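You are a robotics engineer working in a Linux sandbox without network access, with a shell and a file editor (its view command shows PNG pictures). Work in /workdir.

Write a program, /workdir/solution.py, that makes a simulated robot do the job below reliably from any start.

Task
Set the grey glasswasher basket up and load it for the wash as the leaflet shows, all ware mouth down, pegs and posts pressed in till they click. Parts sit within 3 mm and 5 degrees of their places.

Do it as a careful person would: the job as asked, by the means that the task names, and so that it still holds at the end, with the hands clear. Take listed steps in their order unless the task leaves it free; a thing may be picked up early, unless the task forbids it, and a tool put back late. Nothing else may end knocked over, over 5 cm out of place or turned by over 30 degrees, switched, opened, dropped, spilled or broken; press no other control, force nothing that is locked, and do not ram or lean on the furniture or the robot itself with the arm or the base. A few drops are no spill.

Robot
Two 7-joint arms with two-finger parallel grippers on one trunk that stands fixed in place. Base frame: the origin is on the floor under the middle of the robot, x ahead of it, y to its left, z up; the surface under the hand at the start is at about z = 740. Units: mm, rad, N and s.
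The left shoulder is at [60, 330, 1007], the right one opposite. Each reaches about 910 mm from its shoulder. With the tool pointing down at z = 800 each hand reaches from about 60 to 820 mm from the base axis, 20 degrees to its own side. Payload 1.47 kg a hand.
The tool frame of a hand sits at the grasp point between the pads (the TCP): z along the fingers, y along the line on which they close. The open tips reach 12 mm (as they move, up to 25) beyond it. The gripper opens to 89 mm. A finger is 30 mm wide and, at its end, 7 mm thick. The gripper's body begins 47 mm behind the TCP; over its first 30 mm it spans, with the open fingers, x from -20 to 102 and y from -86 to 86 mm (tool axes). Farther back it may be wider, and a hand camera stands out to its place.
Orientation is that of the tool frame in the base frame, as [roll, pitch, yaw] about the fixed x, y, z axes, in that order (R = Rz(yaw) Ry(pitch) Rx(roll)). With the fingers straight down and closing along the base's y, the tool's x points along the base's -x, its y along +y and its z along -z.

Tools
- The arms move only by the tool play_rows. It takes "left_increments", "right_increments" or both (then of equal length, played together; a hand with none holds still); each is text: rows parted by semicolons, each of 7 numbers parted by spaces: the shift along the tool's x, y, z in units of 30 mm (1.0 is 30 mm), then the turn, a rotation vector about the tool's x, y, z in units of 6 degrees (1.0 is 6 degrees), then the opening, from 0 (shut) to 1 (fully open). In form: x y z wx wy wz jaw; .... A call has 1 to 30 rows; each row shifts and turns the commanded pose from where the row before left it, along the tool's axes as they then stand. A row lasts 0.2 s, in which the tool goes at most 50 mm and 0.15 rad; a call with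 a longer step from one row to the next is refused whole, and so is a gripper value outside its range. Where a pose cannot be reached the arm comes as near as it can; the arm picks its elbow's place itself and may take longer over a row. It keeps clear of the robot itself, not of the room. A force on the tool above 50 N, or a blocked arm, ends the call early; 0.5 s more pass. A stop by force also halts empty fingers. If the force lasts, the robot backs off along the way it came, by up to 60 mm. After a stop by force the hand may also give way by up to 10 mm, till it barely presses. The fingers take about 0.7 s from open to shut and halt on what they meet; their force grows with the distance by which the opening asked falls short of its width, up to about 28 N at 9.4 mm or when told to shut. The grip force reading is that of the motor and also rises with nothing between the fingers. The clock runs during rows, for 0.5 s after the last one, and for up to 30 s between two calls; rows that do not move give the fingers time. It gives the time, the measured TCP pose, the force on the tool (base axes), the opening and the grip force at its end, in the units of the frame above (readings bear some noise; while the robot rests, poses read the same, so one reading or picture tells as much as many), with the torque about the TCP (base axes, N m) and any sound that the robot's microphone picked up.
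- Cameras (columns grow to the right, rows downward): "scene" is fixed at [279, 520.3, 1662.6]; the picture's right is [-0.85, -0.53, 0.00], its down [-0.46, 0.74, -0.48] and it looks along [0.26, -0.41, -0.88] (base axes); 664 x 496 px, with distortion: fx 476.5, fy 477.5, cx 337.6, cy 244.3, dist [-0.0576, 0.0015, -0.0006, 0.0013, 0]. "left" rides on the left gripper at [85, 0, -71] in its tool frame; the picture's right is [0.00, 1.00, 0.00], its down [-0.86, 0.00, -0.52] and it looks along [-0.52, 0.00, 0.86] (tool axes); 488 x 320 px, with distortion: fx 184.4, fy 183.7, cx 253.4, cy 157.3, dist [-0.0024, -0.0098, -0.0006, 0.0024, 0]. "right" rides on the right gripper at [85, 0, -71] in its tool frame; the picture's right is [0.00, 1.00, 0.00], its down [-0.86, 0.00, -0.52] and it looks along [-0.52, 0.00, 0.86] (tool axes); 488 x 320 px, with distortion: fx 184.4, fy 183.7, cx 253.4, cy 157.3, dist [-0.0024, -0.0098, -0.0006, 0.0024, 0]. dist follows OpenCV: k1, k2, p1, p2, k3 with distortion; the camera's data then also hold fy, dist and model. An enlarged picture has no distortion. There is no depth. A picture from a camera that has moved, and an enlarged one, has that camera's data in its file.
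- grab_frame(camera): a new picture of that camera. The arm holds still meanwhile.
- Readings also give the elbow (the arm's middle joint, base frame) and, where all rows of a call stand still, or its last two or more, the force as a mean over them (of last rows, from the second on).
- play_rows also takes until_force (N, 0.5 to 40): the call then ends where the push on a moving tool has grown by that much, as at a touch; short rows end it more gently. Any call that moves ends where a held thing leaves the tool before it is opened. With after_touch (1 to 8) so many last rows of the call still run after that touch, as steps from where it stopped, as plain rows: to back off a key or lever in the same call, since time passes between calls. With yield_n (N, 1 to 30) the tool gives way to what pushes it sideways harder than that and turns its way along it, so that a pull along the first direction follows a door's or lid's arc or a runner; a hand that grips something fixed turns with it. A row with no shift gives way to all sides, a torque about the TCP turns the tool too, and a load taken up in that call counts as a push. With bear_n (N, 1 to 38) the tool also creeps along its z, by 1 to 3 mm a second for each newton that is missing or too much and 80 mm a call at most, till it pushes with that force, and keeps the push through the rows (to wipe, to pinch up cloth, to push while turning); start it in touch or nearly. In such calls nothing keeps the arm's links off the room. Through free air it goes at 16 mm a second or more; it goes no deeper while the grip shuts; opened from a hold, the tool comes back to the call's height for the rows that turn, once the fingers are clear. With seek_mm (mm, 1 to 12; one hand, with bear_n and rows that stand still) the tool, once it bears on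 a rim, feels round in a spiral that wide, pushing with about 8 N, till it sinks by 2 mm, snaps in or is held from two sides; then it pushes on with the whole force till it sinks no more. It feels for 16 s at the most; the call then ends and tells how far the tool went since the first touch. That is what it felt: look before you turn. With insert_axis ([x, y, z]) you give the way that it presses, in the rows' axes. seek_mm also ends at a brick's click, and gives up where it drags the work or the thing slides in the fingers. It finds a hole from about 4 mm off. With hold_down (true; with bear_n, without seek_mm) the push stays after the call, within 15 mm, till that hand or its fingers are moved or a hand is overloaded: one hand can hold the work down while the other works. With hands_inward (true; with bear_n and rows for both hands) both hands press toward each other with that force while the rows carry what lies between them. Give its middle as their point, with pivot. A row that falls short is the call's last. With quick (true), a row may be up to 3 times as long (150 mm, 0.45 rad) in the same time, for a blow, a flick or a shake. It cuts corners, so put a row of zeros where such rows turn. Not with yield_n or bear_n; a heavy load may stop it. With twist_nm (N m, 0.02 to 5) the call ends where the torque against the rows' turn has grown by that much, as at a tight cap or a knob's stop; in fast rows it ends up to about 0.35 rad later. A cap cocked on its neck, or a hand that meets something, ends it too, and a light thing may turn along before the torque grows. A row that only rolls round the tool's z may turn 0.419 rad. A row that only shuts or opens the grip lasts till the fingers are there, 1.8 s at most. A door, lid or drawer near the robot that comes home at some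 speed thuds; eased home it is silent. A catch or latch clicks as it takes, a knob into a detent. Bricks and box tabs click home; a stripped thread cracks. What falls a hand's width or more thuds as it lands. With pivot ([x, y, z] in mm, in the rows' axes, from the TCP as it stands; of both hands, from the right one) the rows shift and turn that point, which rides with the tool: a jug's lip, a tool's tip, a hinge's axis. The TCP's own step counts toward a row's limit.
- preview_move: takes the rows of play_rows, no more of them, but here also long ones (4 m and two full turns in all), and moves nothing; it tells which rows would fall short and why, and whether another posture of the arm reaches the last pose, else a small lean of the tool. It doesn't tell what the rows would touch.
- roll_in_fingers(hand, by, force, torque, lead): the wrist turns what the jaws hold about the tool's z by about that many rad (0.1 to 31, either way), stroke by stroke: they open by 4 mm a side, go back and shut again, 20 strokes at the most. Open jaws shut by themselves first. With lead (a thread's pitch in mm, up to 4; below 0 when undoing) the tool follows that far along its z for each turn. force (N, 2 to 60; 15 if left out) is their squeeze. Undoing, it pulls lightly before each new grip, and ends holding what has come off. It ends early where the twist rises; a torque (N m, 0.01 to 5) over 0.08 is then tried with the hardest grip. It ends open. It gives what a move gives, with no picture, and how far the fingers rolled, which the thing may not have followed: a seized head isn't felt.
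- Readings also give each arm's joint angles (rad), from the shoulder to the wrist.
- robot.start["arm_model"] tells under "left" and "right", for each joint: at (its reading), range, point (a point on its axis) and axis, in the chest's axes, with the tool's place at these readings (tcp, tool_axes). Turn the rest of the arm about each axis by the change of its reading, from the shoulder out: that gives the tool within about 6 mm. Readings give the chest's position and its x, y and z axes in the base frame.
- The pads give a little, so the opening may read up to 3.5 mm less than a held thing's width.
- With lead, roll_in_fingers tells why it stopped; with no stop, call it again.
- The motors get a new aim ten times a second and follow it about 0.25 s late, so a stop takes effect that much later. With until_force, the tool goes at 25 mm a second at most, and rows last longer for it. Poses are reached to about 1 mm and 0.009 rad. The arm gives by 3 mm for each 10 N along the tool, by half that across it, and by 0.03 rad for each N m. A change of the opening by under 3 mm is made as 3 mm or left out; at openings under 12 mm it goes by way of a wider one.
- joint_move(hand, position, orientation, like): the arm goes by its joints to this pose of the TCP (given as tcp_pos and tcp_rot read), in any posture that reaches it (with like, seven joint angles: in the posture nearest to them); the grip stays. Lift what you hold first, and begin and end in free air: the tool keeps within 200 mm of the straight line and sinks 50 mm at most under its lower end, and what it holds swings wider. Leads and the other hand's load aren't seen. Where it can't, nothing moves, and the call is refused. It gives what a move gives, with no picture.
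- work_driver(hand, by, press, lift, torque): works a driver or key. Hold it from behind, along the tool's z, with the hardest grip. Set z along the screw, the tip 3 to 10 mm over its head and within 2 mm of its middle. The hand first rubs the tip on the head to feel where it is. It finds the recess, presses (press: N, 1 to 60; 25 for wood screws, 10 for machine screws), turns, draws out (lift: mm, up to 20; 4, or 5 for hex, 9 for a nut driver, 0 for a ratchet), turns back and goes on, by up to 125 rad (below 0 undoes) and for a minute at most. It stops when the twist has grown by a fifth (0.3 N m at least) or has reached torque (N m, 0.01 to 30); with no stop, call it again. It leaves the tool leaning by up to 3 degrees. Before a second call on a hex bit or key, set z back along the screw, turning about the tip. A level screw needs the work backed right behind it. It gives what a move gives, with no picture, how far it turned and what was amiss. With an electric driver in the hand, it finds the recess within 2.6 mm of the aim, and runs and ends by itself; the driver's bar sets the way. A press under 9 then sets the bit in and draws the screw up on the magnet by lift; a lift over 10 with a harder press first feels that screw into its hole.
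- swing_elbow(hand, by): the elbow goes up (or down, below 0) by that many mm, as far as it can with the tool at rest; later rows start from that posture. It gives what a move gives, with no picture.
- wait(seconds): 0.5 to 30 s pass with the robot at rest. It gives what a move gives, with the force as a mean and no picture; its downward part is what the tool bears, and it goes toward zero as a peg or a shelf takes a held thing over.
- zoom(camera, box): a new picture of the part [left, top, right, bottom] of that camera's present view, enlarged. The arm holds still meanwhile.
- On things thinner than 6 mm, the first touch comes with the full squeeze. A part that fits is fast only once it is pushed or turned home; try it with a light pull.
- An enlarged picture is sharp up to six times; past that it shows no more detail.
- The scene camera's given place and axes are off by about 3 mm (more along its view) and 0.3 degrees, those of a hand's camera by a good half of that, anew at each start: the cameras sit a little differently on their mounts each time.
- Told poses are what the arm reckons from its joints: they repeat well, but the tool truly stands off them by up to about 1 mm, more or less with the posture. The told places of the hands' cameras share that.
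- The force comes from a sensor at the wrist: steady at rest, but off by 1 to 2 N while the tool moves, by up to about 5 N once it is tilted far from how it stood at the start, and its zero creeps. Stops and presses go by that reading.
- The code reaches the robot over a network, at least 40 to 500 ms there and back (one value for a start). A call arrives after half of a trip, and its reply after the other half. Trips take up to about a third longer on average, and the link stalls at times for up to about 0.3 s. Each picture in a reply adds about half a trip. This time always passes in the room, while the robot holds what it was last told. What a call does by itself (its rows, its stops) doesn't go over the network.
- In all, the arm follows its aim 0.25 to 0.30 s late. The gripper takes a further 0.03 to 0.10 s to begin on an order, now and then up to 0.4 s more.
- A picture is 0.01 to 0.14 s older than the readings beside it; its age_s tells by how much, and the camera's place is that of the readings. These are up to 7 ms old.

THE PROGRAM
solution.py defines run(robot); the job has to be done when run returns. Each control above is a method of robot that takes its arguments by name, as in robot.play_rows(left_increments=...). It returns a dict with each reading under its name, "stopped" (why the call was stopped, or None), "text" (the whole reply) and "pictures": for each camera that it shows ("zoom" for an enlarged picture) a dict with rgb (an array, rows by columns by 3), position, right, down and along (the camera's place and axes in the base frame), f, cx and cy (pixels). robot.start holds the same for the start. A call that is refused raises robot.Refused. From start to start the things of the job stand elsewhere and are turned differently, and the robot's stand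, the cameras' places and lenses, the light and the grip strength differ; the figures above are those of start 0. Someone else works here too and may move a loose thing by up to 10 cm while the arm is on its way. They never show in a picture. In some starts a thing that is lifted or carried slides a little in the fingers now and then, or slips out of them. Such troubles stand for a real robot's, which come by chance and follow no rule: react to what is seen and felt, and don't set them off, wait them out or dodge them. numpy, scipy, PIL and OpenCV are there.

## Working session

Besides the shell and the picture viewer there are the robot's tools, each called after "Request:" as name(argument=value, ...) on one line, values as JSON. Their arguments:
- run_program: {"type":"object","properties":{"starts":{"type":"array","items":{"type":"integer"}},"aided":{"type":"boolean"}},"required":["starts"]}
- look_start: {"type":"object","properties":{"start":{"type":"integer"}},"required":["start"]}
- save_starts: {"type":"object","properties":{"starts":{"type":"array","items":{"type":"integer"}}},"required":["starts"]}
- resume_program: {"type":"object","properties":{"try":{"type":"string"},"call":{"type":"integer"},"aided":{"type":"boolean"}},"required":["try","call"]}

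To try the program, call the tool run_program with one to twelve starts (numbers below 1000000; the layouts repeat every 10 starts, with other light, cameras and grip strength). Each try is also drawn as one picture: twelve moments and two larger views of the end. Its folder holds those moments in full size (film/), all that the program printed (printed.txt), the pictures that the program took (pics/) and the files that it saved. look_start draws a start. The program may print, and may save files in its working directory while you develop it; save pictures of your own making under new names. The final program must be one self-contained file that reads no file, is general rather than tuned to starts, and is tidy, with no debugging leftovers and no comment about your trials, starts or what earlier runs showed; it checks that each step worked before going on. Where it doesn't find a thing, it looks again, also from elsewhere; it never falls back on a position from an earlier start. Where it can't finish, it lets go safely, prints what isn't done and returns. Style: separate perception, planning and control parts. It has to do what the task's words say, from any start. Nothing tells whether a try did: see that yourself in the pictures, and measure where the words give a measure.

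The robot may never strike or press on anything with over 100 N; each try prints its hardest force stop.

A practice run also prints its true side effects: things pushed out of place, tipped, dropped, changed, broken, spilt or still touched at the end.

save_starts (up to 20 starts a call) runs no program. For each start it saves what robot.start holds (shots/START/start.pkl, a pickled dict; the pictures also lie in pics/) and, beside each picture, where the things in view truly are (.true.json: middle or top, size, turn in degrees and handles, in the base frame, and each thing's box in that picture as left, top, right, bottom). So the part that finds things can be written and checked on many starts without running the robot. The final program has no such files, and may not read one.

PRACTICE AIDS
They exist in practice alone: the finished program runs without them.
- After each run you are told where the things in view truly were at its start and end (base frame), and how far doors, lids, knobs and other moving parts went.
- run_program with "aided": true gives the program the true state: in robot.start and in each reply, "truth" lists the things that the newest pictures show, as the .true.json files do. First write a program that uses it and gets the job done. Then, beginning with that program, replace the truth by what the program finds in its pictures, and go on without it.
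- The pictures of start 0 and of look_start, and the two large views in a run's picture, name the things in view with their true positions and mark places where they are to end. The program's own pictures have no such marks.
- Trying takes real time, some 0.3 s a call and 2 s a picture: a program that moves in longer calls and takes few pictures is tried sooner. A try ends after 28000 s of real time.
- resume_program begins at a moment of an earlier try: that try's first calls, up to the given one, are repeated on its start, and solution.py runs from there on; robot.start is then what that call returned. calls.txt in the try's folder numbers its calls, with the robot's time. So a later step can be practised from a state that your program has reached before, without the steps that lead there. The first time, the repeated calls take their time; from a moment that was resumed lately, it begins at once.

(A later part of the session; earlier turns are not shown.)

```bash
cd /workdir; cat src/65_skills.py
```

```text
# =============================================================================
# Control: looking and moving about the table
# =============================================================================

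PARTS_SIDE = [(-130, 40), (-130, -180), (-130, -400), (130, -400), (170, -180), (170, 40)]
WARE_SIDE = [(60, 200), (60, 360), (-110, 360), (-110, 200)]


def from_direction(wanted, weight=2.0):
    """The cost of a line of sight that should be this one."""
    return lambda direction: weight * angle_between(direction, wanted) ** 2


def across(views, target, angle=45 * DEG):
    """The cost of a line of sight that should cross those of the given views, and come from above."""
    def cost(direction):
        crossing = sum((angle_between(direction, target - view.eye) - angle) ** 2 for view in views)
        return 4 * crossing + 0.7 * angle_between(direction, -Z) ** 2
    return cost


def around(point, reach):
    return np.add(point[0], (-reach, reach)), np.add(point[1], (-reach, reach))


class Scout:
    """Moves the arms about the table and keeps the scene up to date."""

    def __init__(self, rig, scene):
        self.rig, self.scene = rig, scene

    def other_arm(self, arm):
        """The solids of the other arm and of what it holds."""
        other = self.rig.other(arm)
        return other.solids + (other.load.solids if other.held else [])

    def route(self, arm, goal):
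        router = Router(arm.chain, arm.joints, arm.opening, arm.held, self.scene.solids(), self.other_arm(arm))
        poses = router.plan(arm.aim, goal, self.scene.table)
        return poses if poses and (self.rig.other(arm).parked or not arm.would_meet_itself(poses)) else None

    def travel(self, arm, goal):
        poses = self.route(arm, goal)
        if poses is None:
            raise Blocked(f"there is no free way for the {arm.side} hand")
        arm.follow(poses)

    def park(self, arm):
        """Bring an arm to its rest, and into its usual posture if it has strayed from that."""
        if not arm.parked:
            self.travel(arm, arm.rest)
        shoulder, elbow, forearm = arm.joints[[0, 2, 4]]
        if not arm.held and not (abs(shoulder) < 1 and -0.45 < elbow < 1.1 and abs(forearm) < 1):
            arm.change_posture(arm.rest)

    def spread(self, arm):
        """Open a hand fully, after lifting it if it has no room for that."""
        if room(arm.pose, FULL_OPENING, self.scene.solids(), 22) < 22:
            self.travel(arm, within_reach(arm.chain, shifted(arm.aim, Z * 70)))
        arm.set_jaw(FULL_OPENING)

    def free_arm(self, point):
        """The empty hand that is nearer to the point."""
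        return min(self.rig.arms, key=lambda arm: (bool(arm.held), np.linalg.norm(arm.chain.shoulder - point)))

    def go_to_view(self, arm, points, distance, direction_cost, without=None, keep_clear=()):
        """Bring a hand's camera to where it sees the points; tells whether that could be done."""
        screens = [solid for solid in self.scene.solids(without)[1:] + self.rig.other(arm).solids
                   if solid.distance(points).min() < distance]
        barred = []
        while len(barred) < 4:
            pose = plan_view(arm.chain, arm.pose, arm.opening, self.scene.solids(), [*self.other_arm(arm), *keep_clear],
                             points, distance, direction_cost, screens, barred)
            if pose is None:
                break
            poses = self.route(arm, pose)
            if poses:
                arm.follow(poses)
                return True
            barred.append(pose)
        return False

    def close_views(self, points, margin, distance, without=None, count=2):
        """Enlarged views of the points, from different sides."""
        arm = self.free_arm(points.mean(0))
        self.park(self.rig.other(arm))
        self.spread(arm)
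        views = []
        for _ in range(count):
            cost = across(views, points.mean(0)) if views else from_direction((0.3, 0, -1))
            if self.go_to_view(arm, points, distance, cost, without):
                arm.calibrate()
                views.append(arm.look(points, margin))
        if not views:
            raise Trouble("no view could be had")
        return views

    def sweep(self, spots):
        """Whole pictures from high over the given spots of the table."""
        views = []
        for spot in spots:
            arm = self.free_arm(spot)
            self.park(self.rig.other(arm))
            self.spread(arm)
            if self.go_to_view(arm, spot[None], 340, from_direction(-Z, 4)):
                arm.calibrate()
                views.append(arm.look())
        return views

    # --- The basket ---

    def find_basket(self):
        """Find the basket with no guess but the table's height."""
        for spot in ((580, 50), (560, 250), (560, -150), (700, 50)):
            views = self.sweep([np.array([*spot, TABLE_GUESS])])
            if views:
                basket = match_marks(BASKET, views, np.add(spot[0], (-170, 170)), np.add(spot[1], (-250, 250)),
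                                     TABLE_GUESS + BASKET_HEIGHT + np.arange(-24, 25, 8), np.arange(-30, 31, 2) * DEG)
                if self.measure_basket(basket, views, 0.45) and self.check_basket():
                    return
        raise Trouble("the basket is not to be seen")

    def basket_views(self):
        return self.close_views(carry(self.scene.basket.pose, BASKET.marks[0][::20]), 20, 290)

    def check_basket(self):
        """Measure the basket from close by; tells whether it is about where it was thought to be."""
        return self.measure_basket(self.scene.basket, self.basket_views(), 0.6)

    def measure_basket(self, basket, views, least_score):
        for reaches in ((9, 7, 5, 4), (3, 2, 1.2, 0.8)):
            load = [place.thing.at(basket.pose) for place in self.scene.places if place.thing]
            basket = fit(basket, views, LEVEL, reaches=reaches, blockers=solids_of(load + self.scene.loose))
        if basket.score > least_score:
            self.scene.basket = basket
        return basket.score > least_score

    # --- Loose things ---

    def survey(self, kinds, attempt=0):
        """Look over the table for these kinds; later attempts look farther afield and from elsewhere."""
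        scene = self.scene
        own_side, other_side = (WARE_SIDE, PARTS_SIDE) if kinds[0] in WARE else (PARTS_SIDE, WARE_SIDE)
        offsets = np.add(own_side + other_side * (attempt > 0), [(0, 0), (-45, 60), (45, -60)][attempt % 3])
        views = self.sweep([scene.basket.pose[:3, 3] + (x, y, -BASKET_HEIGHT) for x, y in offsets])
        area = scene.span((-250, 340), (-560, 560) if attempt else (130, 520) if kinds[0] in WARE else (-560, 135))
        if not scene.fixtures and own_side is PARTS_SIDE:
            scene.fixtures = find_leaflet(views, *scene.span((130, 400), (-450, 350)), scene.table)
            scene.fixtures += find_canisters(views, *scene.span((-100, 300), (-680, -460)), scene.table)
        self.note(kinds, views, *area, anyhow=attempt > 0)

    def look_round(self, thing):
        """Look for a thing near where it was last known to be."""
        scene = self.scene
        scene.forget([thing])
        spot = np.array([*thing.middle[:2], scene.table + 30])
        self.note([thing.kind], self.close_views(spot[None], 150, 300, count=3), *around(spot, 135), anyhow=True)

    def note(self, kinds, views, xs, ys, anyhow):
        """Replace what is known of these kinds in an area by what the views show."""
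        scene = self.scene
        scene.forget([thing for thing in scene.loose if thing.kind in kinds
                      and xs[0] < thing.middle[0] < xs[1] and ys[0] < thing.middle[1] < ys[1]])
        for kind in kinds:
            if scene.missing(kind):
                dividers = [thing for thing in scene.loose if thing.kind in DIVIDERS]
                if kind.stem and dividers and scene.holder is None:
                    scene.holder = holder_under(dividers, views)
                scene.loose += self.search(kind, views, xs, ys, anyhow)
        for thing in scene.loose:
            if thing.kind in kinds and thing.kind in WARE:
                thing.score = max(thing.score, support(thing, views, scene.solids(thing)[1:]))

    def search(self, kind, views, xs, ys, anyhow=False):
        """Things of a kind in an area, as they are wont to lie, or else anyhow."""
        scene, table = self.scene, self.scene.table
        if kind in DIVIDERS:
            found = find_dividers(kind, views, xs, ys, table + HOLDER_HEIGHT + DIVIDER_HEIGHT)
            return [thing for thing in found if clearance(thing.middle, [scene.inside]) > 0]
        tries = 3 + 3 * scene.missing(kind)
        others = scene.placed + [thing for thing in scene.loose if not thing.kind.stem and thing.score > SURE]
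        blockers = solids_of(others + [scene.basket]) + (scene.holder.solids[1:] if scene.holder else [])
        taken = blockers + scene.fixtures
        if kind in WARE:
            found = find_round(kind, views, xs, ys, [table + TRAY_HEIGHT + kind.height / 2], Z[None], UPRIGHT, tries,
                               blockers, taken + [scene.inside])
        else:
            heights = table + np.r_[kind.radius + np.array([0, 7, 15]), [50] * (kind is POST)]
            found = find_round(kind, views, xs, ys, heights, LYING_OR_STANDING, LOOSE, tries, blockers,
                               taken + [scene.inside])
            found = [best_of([thing, refit_spigot(thing, views, blockers)]) if 0.5 < thing.score < 0.9 else thing
                     for thing in found]
        if anyhow:
            heights = table + np.arange(0.9 * kind.radius, 2 * kind.radius + 85, 0.6 * kind.radius)
            found += find_round(kind, views, xs, ys, heights, ANY_DIRECTION, LOOSE, tries, blockers,
                                taken + solids_of(thing for thing in found if thing.score > PLAIN))
        return without_overlaps(filter(scene.admits, found))

    def inspect(self, hint):
        """Look closely at a thing; returns it as it is now, or None if it is not there, and the views."""
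        scene, kind = self.scene, hint.kind
        views = self.close_views(hint.skin(25), 50 if kind.stem else 15, 200 if kind.stem else 250, hint)
        scene.forget([hint])
        if kind.stem:
            self.note_neighbours(hint, views)
        frame, reaches = hint.pose[:3, :3], (7, 5, 3, 2, 1.2, 0.8)
        blockers = [solid for solid in scene.solids()[1:] if solid.distance(hint.middle) > 0]
        if kind.stem:
            seen = refit_spigot(fit(hint, views, LOOSE, frame, reaches, blockers), views, blockers)
            seen = laid_flat(seen, views, scene.floor_under(seen.middle), blockers)
        else:
            seen = steady_fit(hint, views, (20, 20, 1, 0.002, 0.002, 0.2), (20, 20, 4, 0.05, 0.05, 0.2), frame, reaches,
                              blockers)
        if proven(seen) and (kind in DIVIDERS or scene.admits(seen)):
            scene.loose.append(seen)
        rivals = [thing for thing in scene.loose
                  if thing.kind is kind and np.linalg.norm(thing.middle - hint.middle) < 18 and proven(thing)]
        best = best_of(rivals)
        scene.forget([thing for thing in rivals if thing is not best])
        return best, views

    def note_neighbours(self, hint, views):
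        """Measure the holder and the small parts that the views show whole."""
        scene = self.scene

        def in_sight(thing):
            return min(view.sees(thing.corners).mean() for view in views) > 0.7

        near = [thing for thing in scene.loose if thing.kind.stem and in_sight(thing)]
        if scene.holder and clearance(hint.middle, scene.holder.solids[1:]) < 45:
            scene.holder = fit(scene.holder, views, (1.5, 1.5, 0.1, 1e-4, 1e-4, 0.005), reaches=(3, 2, 1.2, 0.8),
                               blockers=solids_of(near + [hint]))
        found = [thing for kind in PEGS + [POST] if scene.missing(kind)
                 for thing in self.search(kind, views, *around(hint.middle, 60)) if proven(thing) and in_sight(thing)]
        scene.forget([thing for thing in scene.loose if thing.kind.stem and (
            thing in near and thing.score < PLAIN or clearance(thing.middle, solids_of(found)) < 0)])
        scene.loose += found

    def locate(self, kind):
        """A loose thing of this kind, seen from close by, and the views that show it."""
        scene = self.scene
        for attempt in range(4):
            for _ in range(8):
                hint = max((thing for thing in scene.loose if thing.kind is kind), key=scene.promise, default=None)
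                if hint is None or scene.promise(hint) < (0.6, 0.5, 0.3, -np.inf)[attempt]:
                    break
                thing, views = self.inspect(hint)
                if thing:
                    return thing, views
                scene.misses.append(hint.middle)
                if hint.score > (PLAIN if kind.stem else SURE):
                    self.look_round(hint)
            if attempt < 3:
                self.survey([kind], attempt)
        raise Trouble(f"no {kind.name} is to be found")


# =============================================================================
# Control: handling things
# =============================================================================

class Handler:
    """Picks things up, passes them between the hands and seats them."""

    def __init__(self, rig, scene, scout):
        self.rig, self.scene, self.scout = rig, scene, scout

    @contextmanager
    def venture(self, tool):
        """Remembers the tool pose if the step goes wrong, so that another is tried next."""
        try:
            yield
        except Trouble:
            self.scene.failed_tools.append(tool)
            raise

    def take(self, arm, thing, tool, grasp):
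        """Feel the way in to a grasp and close the hand; tells whether the thing is between the fingers."""
        arm.settle(backed(tool, 30))
        if arm.feel(30 * tool[:3, 2], 4) > 27:
            arm.set_jaw(0)
            if max(grasp.width - 5, EMPTY_GRIP) < arm.opening < grasp.width + 2.5:
                arm.held = thing.at(inverse(arm.pose))
                return True
            arm.set_jaw(grasp.opening)
        arm.move(backed(tool, APPROACH))
        return False

    def best_pick(self, scene, thing, place):
        """The grasp and the arm for picking a thing up; the grasp is None if there is no way."""
        plans = [(*plan_pick(arm.chain, self.rig.other(arm).chain, scene, thing, place), arm) for arm in self.rig.arms]
        return min(plans, key=lambda plan: plan[0])[1:]

    def grab(self, thing, views, grasp, arm, solids):
        """Go to a thing among the given solids, see that it is still there, and close the hand on it."""
        self.scout.park(self.rig.other(arm))
        arm.set_jaw(grasp.opening)
        with self.venture(thing.pose @ grasp.tool):
            self.scout.travel(arm, backed(thing.pose @ grasp.tool, APPROACH))
            view = arm.look(thing.corners, 8)
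            freedom = (2, 2, 2, 0.03, 0.03, 0.03) if thing.kind.stem else (2, 2, 0.5, 0.002, 0.002, 0.01)
            seen = fit(thing, views + [view], freedom, reaches=(2.5, 1.5, 1), blockers=solids[1:])
            if support(seen, [view], solids[1:]) < GLIMPSED:
                raise Astray("is no longer where it was", thing)
            if not self.take(arm, seen, seen.pose @ grasp.tool, grasp):
                raise Astray("did not come between the fingers", thing)

    def pick(self, thing, views, grasp, arm):
        self.grab(thing, views, grasp, arm, self.scene.solids(thing))
        self.scene.forget([thing])
        self.scene.vacated.append(arm.load)
        arm.feel(Z * 24, 20, 4)

    def check_load(self, arm, views):
        """Measure how the thing sits in the fingers."""
        load = find_in_hand(arm.load, arm.pose, views, self.scene.solids()[1:])
        if load is None:
            arm.check_grip()
            raise Trouble(f"the {arm.held.kind.name} can't be made out in the hand")
        arm.held = load.at(inverse(arm.pose))

    def hand_over(self, giver, pose, grasp):
        taker, kind = self.rig.other(giver), giver.held.kind
        self.scout.park(taker)
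        with self.venture(pose @ grasp.tool):
            self.scout.travel(giver, pose @ giver.grasp.tool)
            taker.set_jaw(grasp.opening)
            self.scout.travel(taker, backed(pose @ grasp.tool, APPROACH))
            self.check_load(giver, [arm.look(giver.load.corners, 12) for arm in (giver, taker)])
            tool = nearest_twin(giver.load, pose) @ grasp.tool
            if least_gap(carry(tool, finger_points(round(grasp.width))), giver.solids, 3) < 0:
                raise Trouble(f"the {kind.name} has shifted in the fingers")
            if not self.take(taker, giver.load, tool, grasp):
                raise Trouble(f"the {kind.name} could not be taken over")
        giver.held = None
        giver.set_jaw(max(giver.opening, 2 * kind.radius if kind.stem else 0) + 12)
        giver.move(backed(giver.aim, APPROACH))
        self.check_load(taker, [arm.look(taker.load.corners, 12) for arm in (giver, taker)])
        self.scout.park(giver)

    def lay_down(self, arm):
        """Put the held thing on a free spot."""
        tool = plan_lay_down(arm.chain, self.scene, arm.load, arm.grasp)
        if tool is None:
            raise Trouble("there is no free spot")
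        self.scout.park(self.rig.other(arm))
        with self.venture(tool):
            self.scout.travel(arm, shifted(tool, Z * 25))
        arm.settle(shifted(tool, Z * 20))
        arm.feel(-Z * 27, 3)
        self.scene.loose.append(Thing(arm.held.kind, arm.load.pose, 1.0))
        self.let_go(arm)

    def let_go(self, arm):
        arm.held = None
        arm.set_jaw(arm.opening + 10)
        arm.move(within_reach(arm.chain, shifted(arm.aim, Z * APPROACH)))

    # --- At the basket ---

    def registered(self, views, load=()):
        """Those of the views that show the basket in its place, each made to agree with it."""
        scene = self.scene
        views = [view for view in views if register(view, scene.basket, solids_of([*scene.placed, *load]))]
        if not views:
            raise Astray("is not where it was", scene.basket)
        return views

    def height_left(self, arm, place):
        return arm.load.pose[2, 3] - self.scene.seat(place)[2, 3]

    def seating_tool(self, arm, place):
        """The tool pose that puts the held thing on its seat."""
        return nearest_twin(Thing(place.kind, self.scene.seat(place)), arm.load.pose) @ arm.grasp.tool

    def hover(self, arm, place, tool):
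        """Hold the thing over its seat, clear of the basket's load; returns the arms that can watch it."""
        scout, watcher = self.scout, self.rig.other(arm)
        seated = arm.held.at(tool)
        rise = max(place.entry + 20, self.scene.skyline + 10 - seated.corners[:, 2].min())
        scout.park(watcher)
        scout.travel(arm, within_reach(arm.chain, shifted(tool, Z * rise)))
        watcher.set_jaw(FULL_OPENING)
        watching = scout.go_to_view(watcher, seated.skin(25) + Z * (place.entry + 14), 200 if place.kind.stem else 280,
                                    side_view(seated, tool), keep_clear=arm.solids_at(tool))
        return [arm, watcher] if watching else [arm]

    def line_up(self, arm, place, lookers):
        """Measure the held thing against the basket, and bring it close over its seat."""
        mouth = self.scene.seat(place)[:3, 3] + Z * place.entry / 2
        for _ in range(4):
            points = np.vstack([arm.load.corners, mouth])
            self.check_load(arm, self.registered([looker.look(points, 22) for looker in lookers], [arm.load]))
            tool = self.seating_tool(arm, place)
            if pose_gap(tool, arm.pose)[1] > 0.12 or room(tool, arm.opening, self.scene.solids(place), 2) < -1:
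                raise Trouble(f"the {place.kind.name} has shifted in the fingers")
            aside = np.abs(arm.held.at(tool).corners - arm.load.corners)[:, :2].max()
            if aside < 0.8 and self.height_left(arm, place) < place.entry + 22:
                break
            arm.settle(shifted(tool, Z * (place.entry + 8)))

    def lower(self, arm, place, short_by):
        """Lower the thing by feel, trying a little to each side where it catches; tells whether it got down."""
        for aside in (0 * X, 1.3 * X, -2.6 * X, 1.3 * (X + Y), -2.6 * Y):
            if aside.any():
                arm.play([shifted(arm.aim, arm.load.pose[:3, :3] @ aside + Z * 2.5)])
            arm.feel(-Z * (self.height_left(arm, place) - short_by), 5)
            if self.height_left(arm, place) < max(short_by, 0) + 2:
                return True
        return False

    def insert(self, arm, place):
        """Bring the lined-up thing down on its seat; tells whether it went in."""
        if place.kind in DIVIDERS:
            return self.lower(arm, place, -2)
        if place.kind in WARE:
            if not self.lower(arm, place, 3):
                return False
            arm.settle(self.seating_tool(arm, place))
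            return True
        arm.feel(-Z * (self.height_left(arm, place) + 3), 5)
        if self.height_left(arm, place) < place.entry + 2:
            arm.press(self.height_left(arm, place) + 1.5, 30)
        return self.height_left(arm, place) < place.entry - 4

    def seat(self, arm, place, tool):
        """Put the held thing in its place, and measure how it sits."""
        scene, clicks = self.scene, self.rig.clicks
        with self.venture(tool):
            lookers = self.hover(arm, place, tool)
            self.line_up(arm, place, lookers)
            if not self.insert(arm, place):
                arm.feel(Z * (place.entry + 10 - self.height_left(arm, place)), 25, 4)
                raise Trouble("it did not go in")
        seated = arm.load
        place.thing = Thing(place.kind, inverse(scene.basket.pose) @ seated.pose)
        place.clicked = bool(place.kind.stem) and self.rig.clicks > clicks
        self.let_go(arm)
        self.measure(place, self.registered([looker.look(seated.corners, 22) for looker in lookers]))
        self.scout.park(self.rig.other(arm))

    def mend(self, place):
        """Look again at a thing that sits badly; press it home, or lift it out for another try."""
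        scene = self.scene
        views = self.scout.close_views(place.thing.at(scene.basket.pose).corners, 22, 230, place)
        self.measure(place, self.registered(views))
        if place.done:
            return
        seated, thing = place.thing, place.thing.at(scene.basket.pose)
        place.thing, place.tries = None, place.tries + 1
        if thing.score < GLIMPSED:
            raise Astray("is not in its place", thing)
        grasp, arm = self.best_pick(scene, thing, place)
        place.thing = seated
        if grasp is None:
            raise Trouble("it sits badly and can't be taken out")
        if place.kind.stem and place.tries % 3 and np.linalg.norm((seated.pose - place.pose)[:2, 3]) < 2.5:
            return self.press_home(arm, place, (thing.pose @ grasp.tool)[:3, :3])
        self.grab(thing, views, grasp, arm, scene.solids(place))
        place.thing = None
        arm.feel(Z * (place.entry + 10), 25, 4)

    def press_home(self, arm, place, axes):
        """Press on the top of a peg or post with the shut fingers."""
        top = carry(self.scene.basket.pose @ place.thing.pose, Z * place.kind.height)
        tool, clicks = make_pose(top + Z * 10 - axes[:, 2] * tip_reach(0), axes), self.rig.clicks
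        self.scout.park(self.rig.other(arm))
        arm.set_jaw(0)
        self.scout.travel(arm, shifted(tool, Z * 10))
        arm.settle(tool)
        arm.feel(-Z * 16, 4)
        arm.press(place.entry + 2, 39)
        place.clicked = self.rig.clicks > clicks
        if place.clicked:
            place.thing = Thing(place.kind, place.pose)
        arm.move(within_reach(arm.chain, shifted(arm.aim, Z * APPROACH)))

    def measure(self, place, views):
        """Measure how a thing sits in the basket."""
        scene, kind = self.scene, place.kind
        thing, blockers = place.thing.at(scene.basket.pose), scene.solids(place)[1:]
        reaches = (6, 4, 3, 2, 1.2, 0.8)
        if kind in WARE:
            standing = Thing(kind, shifted(scene.seat(place), (thing.middle - scene.seat(place)[:3, 3]) * (1, 1, 0)))
            seen = steady_fit(standing, views, (5, 5, 0.3, 0.001, 0.001, 0.1), (5, 5, 5, 0.05, 0.05, 0.1),
                              reaches=reaches, blockers=blockers)
        else:
            freedom = (5, 5, 5, 0.004, 0.004, 0.1) if kind.stem else (0.2, 3, 0.5, 0.03, 0.005, 0.03)
            seen = fit(thing, views, freedom, thing.pose[:3, :3], reaches, blockers)
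        place.thing = seen.at(inverse(scene.basket.pose))
```

```bash
cd /workdir; cat src/60_control.py src/40_kinematics.py; cat dev/dbg.py dev/build.sh dev/replay.py
```

```text
# =============================================================================
# Control: the arms
# =============================================================================

EMPTY_GRIP = 0.4
LONGEST_LEAD = 34.0     # an arm whose aim is farther ahead of it counts as blocked


class Trouble(Exception):
    """A step did not work out; the job looks again and retries."""


class Blocked(Trouble):
    """An arm could not go where it was sent."""


class Astray(Trouble):
    """A thing is not where it was last known to be."""

    def __init__(self, message, thing):
        super().__init__(f"the {thing.kind.name} {message}")
        self.thing = thing


class Slipped(Astray):
    """A thing has left the fingers."""


def told_pose(readings, side):
    return make_pose(readings[f"{side}_tcp_pos"], Rotation.from_euler("xyz", readings[f"{side}_tcp_rot"]).as_matrix())


class Arm:
    """One arm with its gripper and camera."""

    def __init__(self, rig, side):
        self.rig, self.side = rig, side
        self.chain = Chain(rig.robot.start, side)
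        self.rest = make_pose(REST * (1, np.sign(self.chain.shoulder[1]), 1), pointing_down(0))
        self.aim = self.pose            # the commanded pose, which rows add to
        self.jaw = FULL_OPENING         # the commanded opening
        self.held = None                # what it holds, posed in the tool frame
        self.gains = white_balance([rig.robot.start["pictures"][side]])
        self.mount_errors = []

    def reading(self, name):
        return np.array(self.rig.readings[f"{self.side}_{name}"], float)

    @property
    def pose(self):
        return told_pose(self.rig.readings, self.side)

    @property
    def joints(self):
        return self.reading("joint angles")

    @property
    def parked(self):
        return pose_gap(self.pose, self.rest)[0] < 8

    @property
    def opening(self):
        return float(self.reading("gripper_width"))

    @property
    def mount_error(self):
        return np.median(self.mount_errors, 0) if self.mount_errors else np.zeros(3)

    @property
    def load(self):
        """The held thing where it is now."""
        return self.held.at(self.pose)

    @property
    def grasp(self):
        return Grasp(inverse(self.held.pose), self.opening + 1.5, 0.0)

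    @property
    def solids(self):
        return self.chain.link_solids(self.joints) + hand_solids(self.pose, self.opening)

    def solids_at(self, tool):
        """Links and hand as they would stand at a tool pose near the present one."""
        joints, _ = self.chain.approach(self.joints, tool, 6)
        return self.chain.link_solids(joints) + hand_solids(tool, self.opening)

    def rows(self, poses):
        """The rows from the commanded pose through the poses, as the argument of a call."""
        rows = []
        for last, pose in zip([self.aim] + poses, poses):
            step = inverse(last) @ pose
            numbers = [*step[:3, 3] / 30, *rotvec_of(step[:3, :3]) / (6 * DEG), self.jaw / FULL_OPENING]
            rows.append(" ".join(f"{number:.5f}" for number in numbers))
        return {f"{self.side}_increments": ";".join(rows)}

    def would_meet_itself(self, poses):
        """Whether the robot, by its own reckoning, would be in its own way."""
        sampled = poses[::-int(np.ceil(len(poses) / 30))][::-1]
        return "would meet" in self.rig.call("preview_move", **self.rows(sampled))["text"]

    def play(self, poses, **options):
        """Run through the poses, one to a row; tells whether the way was gone to its end."""
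        for first in range(0, len(poses), 30):
            batch = poses[first:first + 30]
            stopped = self.rig.call("play_rows", **self.rows(batch), **options)["stopped"]
            self.aim = batch[-1]
            if stopped:
                self.aim = self.pose
            self.check_grip(stopped or "")
            if stopped:
                return False
        return True

    def check_grip(self, stopped=""):
        if self.held and (self.opening < EMPTY_GRIP or "left the tool" in stopped):
            load, self.held = self.load, None
            raise Slipped("has slipped from the fingers", load)

    def follow(self, poses):
        """Go through poses in free air."""
        finished = self.play(poses)
        distance, angle = pose_gap(self.pose, poses[-1])
        if distance > 2 or angle > 0.02:
            self.aim = self.pose
        if not finished or distance > 8 or angle > 0.06:
            raise Blocked(f"the {self.side} hand did not get there")

    def move(self, goal, step=15.0):
        self.follow(blend(self.aim, goal, 0.08, step, eased=True))

    def settle(self, goal):
        """Go to a pose, and take up what the arm stops short by."""
        self.move(goal)
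        for _ in range(2):
            pose = self.pose
            distance, angle = pose_gap(pose, goal)
            if distance < 0.6 and angle < 0.006:
                return
            self.play([make_pose(self.aim[:3, 3] + 0.7 * (goal - pose)[:3, 3],
                                 turn(0.7 * rotvec_of(goal[:3, :3] @ pose[:3, :3].T)) @ self.aim[:3, :3])])

    def feel(self, way, force, step=2.0):
        """Creep along a way till the push has grown by so much; tells how far the tool got."""
        start, origin = self.aim, self.pose[:3, 3]
        finished = self.play(blend(start, shifted(start, way), 1, step), until_force=force)
        gone = float((self.pose[:3, 3] - origin) @ unit(way))
        if not finished:
            self.aim = shifted(start, (self.pose - start)[:3, 3] @ unit(way) * unit(way))
        return gone

    def press(self, depth, most):
        """Push straight down, harder step by step, till something clicks or has sunk by the depth.

        The aim leads the tool by what the arm gives, so the push has no sideways
        part that would drag the basket. Returns how far the tool sank.
        """
        clicks, zero, top = self.rig.clicks, self.reading("force"), self.pose[2, 3]
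        start, full = self.aim, 0
        for _ in range(12):
            force = self.reading("force") - zero
            full += force[2] > most - 2.5
            if self.rig.clicks > clicks or top - self.pose[2, 3] > depth or full >= 2:
                break
            shift, spin = self.chain.give(self.joints, force - Z * min(force[2] + 12, most + 1))
            share = np.clip((LONGEST_LEAD - pose_gap(self.aim, self.pose)[0]) / np.linalg.norm(shift), 0, 1)
            full += share < 0.1
            goal = make_pose(self.aim[:3, 3] + share * shift, turn(share * spin) @ self.aim[:3, :3])
            if not self.play(blend(self.aim, goal, 1, 3) + [goal]):
                break
        sunk = top - self.pose[2, 3]
        self.play(blend(self.aim, shifted(start, -Z * (sunk - 0.5)), 1, 8))
        return sunk

    def set_jaw(self, opening):
        opening = float(np.clip(opening, 0, FULL_OPENING))
        if abs(opening - self.jaw) > 0.5:
            self.jaw = opening
            self.play([self.aim])

    def change_posture(self, goal):
        """Go by the joints to a pose in free air, into the elbow-up posture."""
        self.rig.call("joint_move", hand=self.side, position=goal[:3, 3].tolist(),
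                      orientation=Rotation.from_matrix(goal[:3, :3]).as_euler("xyz").tolist(),
                      like=self.chain.posture(goal).tolist())
        self.aim = self.pose

    def look(self, points=None, margin=10.0):
        """A view from the hand's camera: enlarged on the points, or else whole."""
        if points is None:
            picture = self.rig.call("grab_frame", camera=self.side)["pictures"][self.side]
        else:
            picture = self.rig.call("zoom", camera=self.side, box=self.frame_on(points, margin))["pictures"]["zoom"]
        blockers = hand_solids(self.pose, self.opening)[:-1] + self.rig.other(self).solids
        return View(picture, self.gains, self.mount_error, blockers)

    def frame_on(self, points, margin):
        """The box in the hand camera's picture that holds the points."""
        start = self.rig.robot.start
        view = View(start["pictures"][self.side], mount_error=self.mount_error)
        points = carry(told_pose(start, self.side) @ inverse(self.pose), np.atleast_2d(points))
        pixels, pad = view.project(points), (margin / view.pixel_size(points))[:, None]
        low, high = np.clip((pixels - pad).min(0), 0, view.size), np.clip((pixels + pad).max(0), 0, view.size)
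        size = view.size * np.clip(((high - low) / view.size).max(), 1 / 6, 0.98)
        corner = np.clip((low + high - size) / 2, 0, view.size - size)
        return [round(float(value), 1) for value in (*corner, *(corner + size))]

    def calibrate(self):
        """Measure the camera's place once more against the open fingers."""
        if len(self.mount_errors) < 5 and self.opening > FULL_OPENING - 0.5:
            error = measure_mount(self.look(carry(self.pose, lattice((-16, 16), (-55, 55), (-10, 12))), 4), self.pose)
            if error is not None:
                self.mount_errors.append(self.mount_error + error)


class Rig:
    """The robot: its two arms and its newest readings."""

    def __init__(self, robot):
        self.robot = robot
        self.readings = dict(robot.start)
        self.clicks = 0
        self.left, self.right = Arm(self, "left"), Arm(self, "right")
        self.arms = (self.right, self.left)

    def call(self, control, **arguments):
        try:
            reply = getattr(self.robot, control)(**arguments)
        except self.robot.Refused as refusal:
            for arm in self.arms:
                arm.aim = arm.pose
            raise Blocked(f"{control} was refused: {refusal}") from refusal
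        self.readings.update(reply)
        heard = reply["text"].partition("heard:")[2]
        self.clicks += "snap" in heard or "click" in heard
        return reply

    def other(self, arm):
        return self.right if arm is self.left else self.left


# =============================================================================
# Planning: what the arms reach
# =============================================================================

class Chain:
    """The joints of one arm, from the model that the robot tells at the start."""

    WRIST_BACK = 247.0     # from the TCP back to the level of the sixth joint
    WRIST_ASIDE = 76.0     # from the tool's axis to the sixth joint
    FOREARM = 270.0        # the straight part of it, back from the sixth joint
    LINK_RADIUS = 60.0
    LONGEST = 628.0        # from the shoulder to the sixth joint, a little short of stretched
    JOINT_STIFFNESS = np.array([1500, 1500, 1000, 1000, 1000, 800, 800])    # N m to a rad
    TOOL_GIVE = np.array([0.15, 0.15, 0.3])                                 # mm to a N, along the tool's axes

    def __init__(self, start, side):
        model = start["arm_model"][side]
        chest = make_pose(start["chest position"], np.transpose(start["chest axes"]))
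        self.zero = np.array(model["at"])
        self.low, self.high = np.transpose(model["range"])
        self.points = carry(chest, model["point"])
        self.axes = unit(np.array(model["axis"]) @ chest[:3, :3].T)
        self.tool = chest @ make_pose(model["tcp"], Rotation.from_matrix(np.transpose(model["tool_axes"])).as_matrix())
        self.shoulder = self.points[0]
        self.base_sense = np.sign(self.axes[0, 2])

    def frames(self, joints):
        """The tool's pose, and for each joint a point on its axis and the axis."""
        pose, points, axes = np.eye(4), [], []
        for point, axis, angle in zip(self.points, self.axes, joints - self.zero):
            points.append(carry(pose, point))
            axes.append(pose[:3, :3] @ axis)
            spin = turn(axis * angle)
            pose = pose @ make_pose(point - spin @ point, spin)
        return pose @ self.tool, np.array(points), np.array(axes)

    def forward(self, joints):
        """The tool's pose and the Jacobian, whose shifts count in units of 300 mm."""
        pose, points, axes = self.frames(joints)
        return pose, np.vstack([np.cross(axes, pose[:3, 3] - points).T / 300, axes.T])

    def middle_lines(self, joints):
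        """The ends of the straight pieces that lead from the shoulder to the wrist."""
        pose, points, axes = self.frames(joints)
        shoulder, elbow, wrist = points[[0, 3, 4]]
        bends = [shoulder, elbow, wrist + self.FOREARM * axes[4] * np.sign(axes[4] @ (elbow - wrist)), wrist,
                 pose[:3, 3] - self.WRIST_BACK * pose[:3, 2]]
        return list(zip(bends, bends[1:]))

    def link_solids(self, joints):
        return [Solid.link(start, end, self.LINK_RADIUS) for start, end in self.middle_lines(joints)]

    def link_points(self, joints):
        return np.vstack([np.linspace(start, end, 9) for start, end in self.middle_lines(joints)])

    def approach(self, joints, goal, rounds, level_elbow=False):
        """Joint angles nearer to the goal, with no regard to the last joint's range."""
        for _ in range(rounds):
            pose, jacobian = self.forward(joints)
            error = np.r_[(goal[:3, 3] - pose[:3, 3]) / 300, rotvec_of(goal[:3, :3] @ pose[:3, :3].T)]
            if level_elbow:
                jacobian, error = np.vstack([jacobian, np.eye(7)[2]]), np.r_[error, -joints[2]]
            if np.abs(error).max() < 5e-4:
                return joints, True
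            step = jacobian.T @ np.linalg.solve(jacobian @ jacobian.T + 2e-4 * np.eye(len(error)), error)
            joints = joints + step * min(1, 0.5 / np.abs(step).max())
            joints[:6] = np.clip(joints[:6], self.low[:6] + 0.03, self.high[:6] - 0.03)
        return joints, False

    def track(self, joints, poses):
        """The joint angles at each of the poses, as the arm goes from one to the next."""
        for pose in poses:
            joints, _ = self.approach(joints, pose, 3)
            yield joints

    def posture(self, goal):
        """Elbow-up joint angles for a tool pose, or None if it is out of easy reach."""
        if self.slack(goal) < 0:
            return None
        wrist = goal[:3, 3] - self.WRIST_BACK * goal[:3, 2] - self.shoulder
        joints = np.array([self.base_sense * np.arctan2(wrist[1], wrist[0]), 0.3, 0, 1.6, 0, 1.2, 0])
        start = self.forward(joints)[0]
        for pose in blend(start, goal, 0.5, 300):
            joints, _ = self.approach(joints, pose, 2, True)
        joints, reached = self.approach(joints, goal, 15, True)
        joints[6] = (joints[6] + np.pi) % (2 * np.pi) - np.pi
        easy = abs(joints[6]) < self.high[6] - 0.35 and joints[5] > 0.2 and joints[3] < 2.65 and abs(joints[4]) < 2.2
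        return joints if reached and easy else None

    def slack(self, tools):
        """Roughly by how much the arm could still stretch at these tool poses."""
        along = tools[..., :3, 2]
        way = self.shoulder - (tools[..., :3, 3] - self.WRIST_BACK * along)
        across = way - along * (way * along).sum(-1, keepdims=True)
        return self.LONGEST - np.linalg.norm(way - self.WRIST_ASIDE * unit(across), axis=-1)

    def give(self, joints, force):
        """The shift and the turn by which the tool gives way to a force."""
        pose, jacobian = self.forward(joints)
        motion = jacobian @ (0.3 * force @ jacobian[:3] / self.JOINT_STIFFNESS)
        return 300 * motion[:3] + pose[:3, :3] @ (self.TOOL_GIVE * (force @ pose[:3, :3])), motion[3:]

    def winding(self, joints, start, goal):
        """The extra roll (none or a full turn) that keeps the last joint in range on the way."""
        *_, joints = self.track(joints, blend(start, goal, 0.3, 100))
        pose, jacobian = self.forward(joints)
        return -2 * np.pi * np.round(joints[6] / (2 * np.pi)) * np.sign(jacobian[3:, 6] @ pose[:3, 2])


def swing_and_roll(start, goal):
    """Split the turn between two poses into a swing of the tool's z and a roll about it."""
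    swing = unit(np.cross(start[:3, 2], goal[:3, 2])) * angle_between(start[:3, 2], goal[:3, 2])
    rest = (turn(swing) @ start[:3, :3]).T @ goal[:3, :3]
    return swing, np.arctan2(rest[1, 0], rest[0, 0])


def blend(start, goal, angle_step, step, extra_roll=0.0, eased=False):
    """Poses from the start (left out) to the goal, no farther apart than the steps."""
    swing, roll = swing_and_roll(start, goal)
    roll += extra_roll
    way = goal[:3, 3] - start[:3, 3]
    length = max(np.linalg.norm(way) / step, np.hypot(np.linalg.norm(swing), roll) / angle_step, 1e-3)
    strides = np.ones(int(np.ceil(length)))
    if eased and length > 1:
        strides = np.r_[0.35, 0.7, np.ones(int(np.ceil(max(length - 2.1, 0)))), 0.7, 0.35]
    return [make_pose(start[:3, 3] + share * way, turn(share * swing) @ start[:3, :3] @ turn(share * roll * Z))
            for share in np.cumsum(strides) / strides.sum()]



# ---- debug wrappers (development only) ----
import time as _t, pickle as _pk, os as _os, traceback as _tb
np.set_printoptions(precision=2,suppress=True,linewidth=200)
_S={'t':0,'n':0,'pic':0,'depth':0,'calls':0}
_print=print
def _log(*a):
    with open('log.txt','a') as f: _print('[%5.0f #%d]'%(_S['t'],_S['calls']),' '*_S['depth'],*a,file=f)
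def print(*a):
    with open('log.txt','a') as f: _print(*a,file=f)
    _S['said']=_S.get('said',0)+1
    if _S['said']<6 or str(a[0]).startswith(('not done','real','Traceback')): _print(*a)
def _d(t):
    if t is None: return 'None'
    if isinstance(t,Thing): return '<%s %s ax%s yaw%.1f s%.2f>'%(t.kind.name,t.pose[:3,3].round(1),t.axis.round(3),np.degrees(yaw_of(t.pose)),t.score)
    if isinstance(t,Grasp): return '<G p%s z%s w%.1f/%.1f c%.2f>'%(t.tool[:3,3].round(1),t.tool[:3,2].round(2),t.width,t.opening,t.cost)
    if isinstance(t,np.ndarray) and t.shape==(4,4): return '<T %s z%s x%s>'%(t[:3,3].round(1),t[:3,2].round(2),t[:3,0].round(2))
    if isinstance(t,View): return 'v%d'%t.n
    if isinstance(t,(list,tuple)): return '['+' '.join(_d(x) for x in t[:12])+']'
    if isinstance(t,Arm): return t.side
    if isinstance(t,Place): return t.name
    if isinstance(t,Kind): return t.name
    if isinstance(t,(float,np.floating)): return '%.2f'%t
    if isinstance(t,(bool,int,np.bool_)): return str(t)
    if isinstance(t,np.ndarray) and t.size<8: return str(t)
    return '.'
_call=Rig.call
def _c(self,control,**k):
    r=_call(self,control,**k); _S['calls']+=1; _S['t']=self.readings['time']
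    if _S.get('trace'): a=_S['trace']; _log('   . F',a.reading('force'),'z %.1f'%a.pose[2,3],'xy',a.pose[:2,3].round(1),'lead',(a.aim-a.pose)[:3,3].round(1))
    odd=[l for l in r['text'].split('\n') if not l.startswith(('left_','right_','time','chest')) and 'joints allow' not in l and l.strip() and 'stops so far' not in l and 'every row is in reach' not in l]
    if odd and control not in('zoom','grab_frame'): _log('  ~',control,' | '.join(odd)[:230])
    return r
Rig.call=_c
_look=Arm.look
def _l(self,*a,**k):
    v=_look(self,*a,**k); _S['pic']+=1; v.n=_S['pic']; _os.makedirs('v',exist_ok=True)
    d=dict(v.__dict__); d['rgb']=np.clip(v.rgb,0,255).astype(np.uint8); d['blockers']=[(s.pose,s.half,s.round) for s in v.blockers]; d['tool']=self.pose; d['opening']=self.opening
    _pk.dump(d,open('v/%d.pkl'%v.n,'wb')); return v
Arm.look=_l
def _plain(x):
    if isinstance(x,Thing): return ('T',x.kind.name,x.pose,x.score)
    if isinstance(x,View): return ('V',x.n,x.eye)
    if isinstance(x,Solid): return ('S',x.pose,x.half,x.round)
    if isinstance(x,Kind): return ('K',x.name)
    if isinstance(x,Grasp): return ('G',x.tool,x.width,x.cost,x.play)
    if isinstance(x,Chain): return ('C','left' if x.shoulder[1]>0 else 'right')
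    if isinstance(x,Place): return ('P',x.name)
    if isinstance(x,Scene): return ('Sc',_plain(x.basket),_plain(x.holder),_plain(x.fixtures),_plain(x.loose),[_plain(p.thing) for p in x.places],[p.clicked for p in x.places],_plain(x.vacated),list(x.misses),list(x.failed_tools))
    if isinstance(x,(list,tuple)): return [_plain(y) for y in x]
    if isinstance(x,(np.ndarray,float,int,np.floating,bool,np.bool_)) or x is None: return x
    return None
_REC=[]
def _wrap(owner,name,pre=False,post=True,inner=False,extra=None):
    f=owner[name] if isinstance(owner,dict) else getattr(owner,name)
    def g(*a,**k):
        if inner and _S.get('in'): return f(*a,**k)
        args=a if isinstance(owner,dict) or owner is Arm else a[1:]
        if pre: _log('>',name,*[_d(x) for x in args]); _S['depth']+=1
        t0=_t.time(); pa=_plain(a) if inner else None
        if inner: _S['in']=True
        try: r=f(*a,**k)
        finally:
            if pre: _S['depth']-=1
            if inner: _S['in']=False
        tag=''
        if inner: _REC.append((name,pa if name not in('register','support','measure_mount') else None,{q:_plain(w) for q,w in k.items()},_plain(r))); tag='r%d'%(len(_REC)-1)
        if post: _log(name,tag,*([] if pre else [x for x in map(_d,args) if x!='.' and '. .' not in x and not x.startswith('<') and len(x)<40 and not x[1:2].isdigit()]),'->',_d(r),extra(*a) if extra else '','(%.0fs)'%(_t.time()-t0) if _t.time()-t0>1.5 else '')
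        return r
    if isinstance(owner,dict): owner[name]=g
    else: setattr(owner,name,g)
for _n in 'laid_flat steady_fit refit_spigot fit find_round find_dividers find_in_hand measure_mount register holder_under support plan_pick plan_place plan_handover plan_lay_down'.split(): _wrap(globals(),_n,inner=True)
for _n in 'find_leaflet find_canisters'.split(): _wrap(globals(),_n,inner=True)
for _n in 'survey inspect look_round find_basket check_basket'.split(): _wrap(Scout,_n,pre=True,post=False)
for _n in 'pick mend hand_over lay_down seat press_home'.split(): _wrap(Handler,_n,pre=True,post=False)
_wrap(Handler,'take',extra=lambda s,arm,*a:'w=%.1f F=%s'%(arm.opening,arm.reading('force')))
_wrap(Handler,'measure',extra=lambda s,place,*a:'ERR %s %.1fmm %.1fdeg s%.2f clicks %d'%((place.thing.pose-place.pose)[:3,3],place.error[0],place.error[1]/DEG,place.thing.score,s.rig.clicks))
_press=Arm.press
def _p(self,*a):
    _S['trace']=self; r=_press(self,*a); _S['trace']=None; return r
Arm.press=_p
_wrap(Arm,'press')
_wrap(Arm,'feel',extra=lambda arm,way,force,*a:'of %.1f f%s F=%s q=%s'%(np.linalg.norm(way),force,arm.reading('force'),arm.reading('joint angles')))
_wrap(Arm,'change_posture')
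_route=Scout.route
def _r(self,arm,goal):
    t0=_t.time(); r=_route(self,arm,goal)
    if r is None or _t.time()-t0>3:
        _REC.append(('route',[_plain(self.scene),arm.side,goal,[(a.aim,a.pose,a.joints,a.opening,_plain(a.held)) for a in self.rig.arms]],{},None))
        _log('route r%d'%(len(_REC)-1),arm.side,_d(arm.aim),_d(goal),'NONE' if r is None else len(r),'(%.0fs)'%(_t.time()-t0))
    return r
Scout.route=_r
_wrap(Job,'review',pre=True,post=False)
_KINDS={k.name:k for k in [BASKET,HOLDER,LONG_DIVIDER,CROSS_DIVIDER,POST]+PEGS+WARE}
def _un(x):
    if isinstance(x,list): return [_un(y) for y in x]
    if isinstance(x,tuple):
        if x[0]=='T': return Thing(_KINDS[x[1]],x[2],x[3])
        if x[0]=='S': return Solid(*x[1:])
    return x
_STATES={}
_adv=Job.advance
def _a(self,place):
    _STATES[_S['calls']]=(_plain(self.scene),[(a.aim,a.jaw,_plain(a.held),a.gains,list(a.mount_errors)) for a in self.rig.arms],dict((k,v) for k,v in self.rig.readings.items() if k not in('pictures','truth')))
    _pk.dump(_STATES,open('states.pkl','wb')); _pk.dump((_REC,{}),open('rec.pkl','wb'))
    if _S['t']>3600: raise SystemError('too long')
    return _adv(self,place)
Job.advance=_a
def _resume(robot,run_name,call):
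    root='/workdir/runs/%s/'%run_name; now=robot.start
    robot.start=_pk.load(open(root+'start.pkl','rb')); _pk.dump(robot.start,open('start.pkl','wb'))
    job=Job(robot); sc,arms,readings=_pk.load(open(root+'states.pkl','rb'))[call]
    job.rig.readings.update(readings); job.rig.readings.update(now); _S['calls']=call
    s=job.scene; s.basket,s.holder,s.fixtures,s.loose=map(_un,sc[1:5])
    for p,t in zip(s.places,sc[5]): p.thing=_un(t)
    for p,c in zip(s.places,sc[6] if len(sc)>6 else [bool(p.thing and p.kind.stem) for p in s.places]): p.clicked=c
    if len(sc)>6: s.vacated,s.misses,s.failed_tools=_un(sc[7]),sc[8],sc[9]
    for a,(aim,jaw,held,gains,me) in zip(job.rig.arms,arms): a.aim,a.jaw,a.held,a.gains,a.mount_errors=aim,jaw,_un(held),gains,me
    job.rig.call('wait',seconds=0.5); globals().get('AFTER',lambda j:(j.work() and (j.review(),j.work()),j.finish()))(job)
_run=run
def run(robot):
    t0=_t.time()
    _pk.dump(robot.start,open('start.pkl','wb'))
    try: _resume(robot,*RESUME) if 'RESUME' in globals() else _run(robot)
    except Exception: print(_tb.format_exc())
    _pk.dump((_REC,{k:v for k,v in robot.start.items() if k!='pictures'}),open('rec.pkl','wb')); print('real %.0f s, sim %.0f s, %d lines'%(_t.time()-t0,_S['t'],_S.get('said',0)))
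#!/bin/bash
cd /workdir; cat src/*.py "$@" > solution.py; python -m pyflakes solution.py 2>/dev/null; python -c "import solution"
from off import *
KINDS={k.name:k for k in [BASKET,HOLDER,LONG_DIVIDER,CROSS_DIVIDER,POST]+PEGS+WARE}
class Run:
    def __init__(s,name):
        s.root='/workdir/runs/%s/'%name; s.start=pickle.load(open(s.root+'start.pkl','rb'))
        try: s.rec=pickle.load(open(s.root+'rec.pkl','rb'))[0]
        except Exception: s.rec=None
        s.chains={k:Chain(s.start,k) for k in('left','right')}; s.cache={}
    def view(s,n,eye=None):
        d=pickle.load(open(s.root+'v/%d.pkl'%n,'rb')); v=View.__new__(View); v.__dict__.update(d)
        v.rgb=v.rgb.astype(np.float32); v.blockers=[Solid(*b) for b in v.blockers]; v._images={}
        if eye is not None: v.eye=eye
        return v
    def un(s,x):
        if isinstance(x,list): return [s.un(y) for y in x]
        if isinstance(x,tuple):
            t=x[0]
            if t=='T': return Thing(KINDS[x[1]],x[2],x[3])
            if t=='S': return Solid(*x[1:])
            if t=='V': return s.view(x[1],x[2])
            if t=='K': return KINDS.get(x[1])
            if t=='G': return Grasp(*x[1:])
            if t=='C': return s.chains[x[1]]
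            if t=='P': return x
            if t=='Sc':
                sc=Scene(); sc.basket,sc.holder,sc.fixtures,sc.loose=map(s.un,x[1:5])
                for p,t in zip(sc.places,x[5]): p.thing=s.un(t)
                if len(x)>6: sc.vacated,sc.misses,sc.failed_tools=s.un(x[7]),x[8],x[9]
                return sc
        return x
    def args(s,k):
        name,a,kw,r=s.rec[k]; a=s.un(a); sc=next((x for x in a if isinstance(x,Scene)),None)
        for i,x in enumerate(a):
            if isinstance(x,tuple) and x[0]=='P': a[i]=next(p for p in sc.places if p.name==x[1])
            if sc and isinstance(x,Thing):
                a[i]=next((t for t in sc.loose if np.allclose(t.pose,x.pose)),x)
        return a,{q:s.un(w) for q,w in kw.items()},s.un(r)
    def call(s,k):
        a,kw,r=s.args(k); return getattr(sol_all,s.rec[k][0])(*a,**kw)
    def states(s): return pickle.load(open(s.root+'states.pkl','rb'))
```

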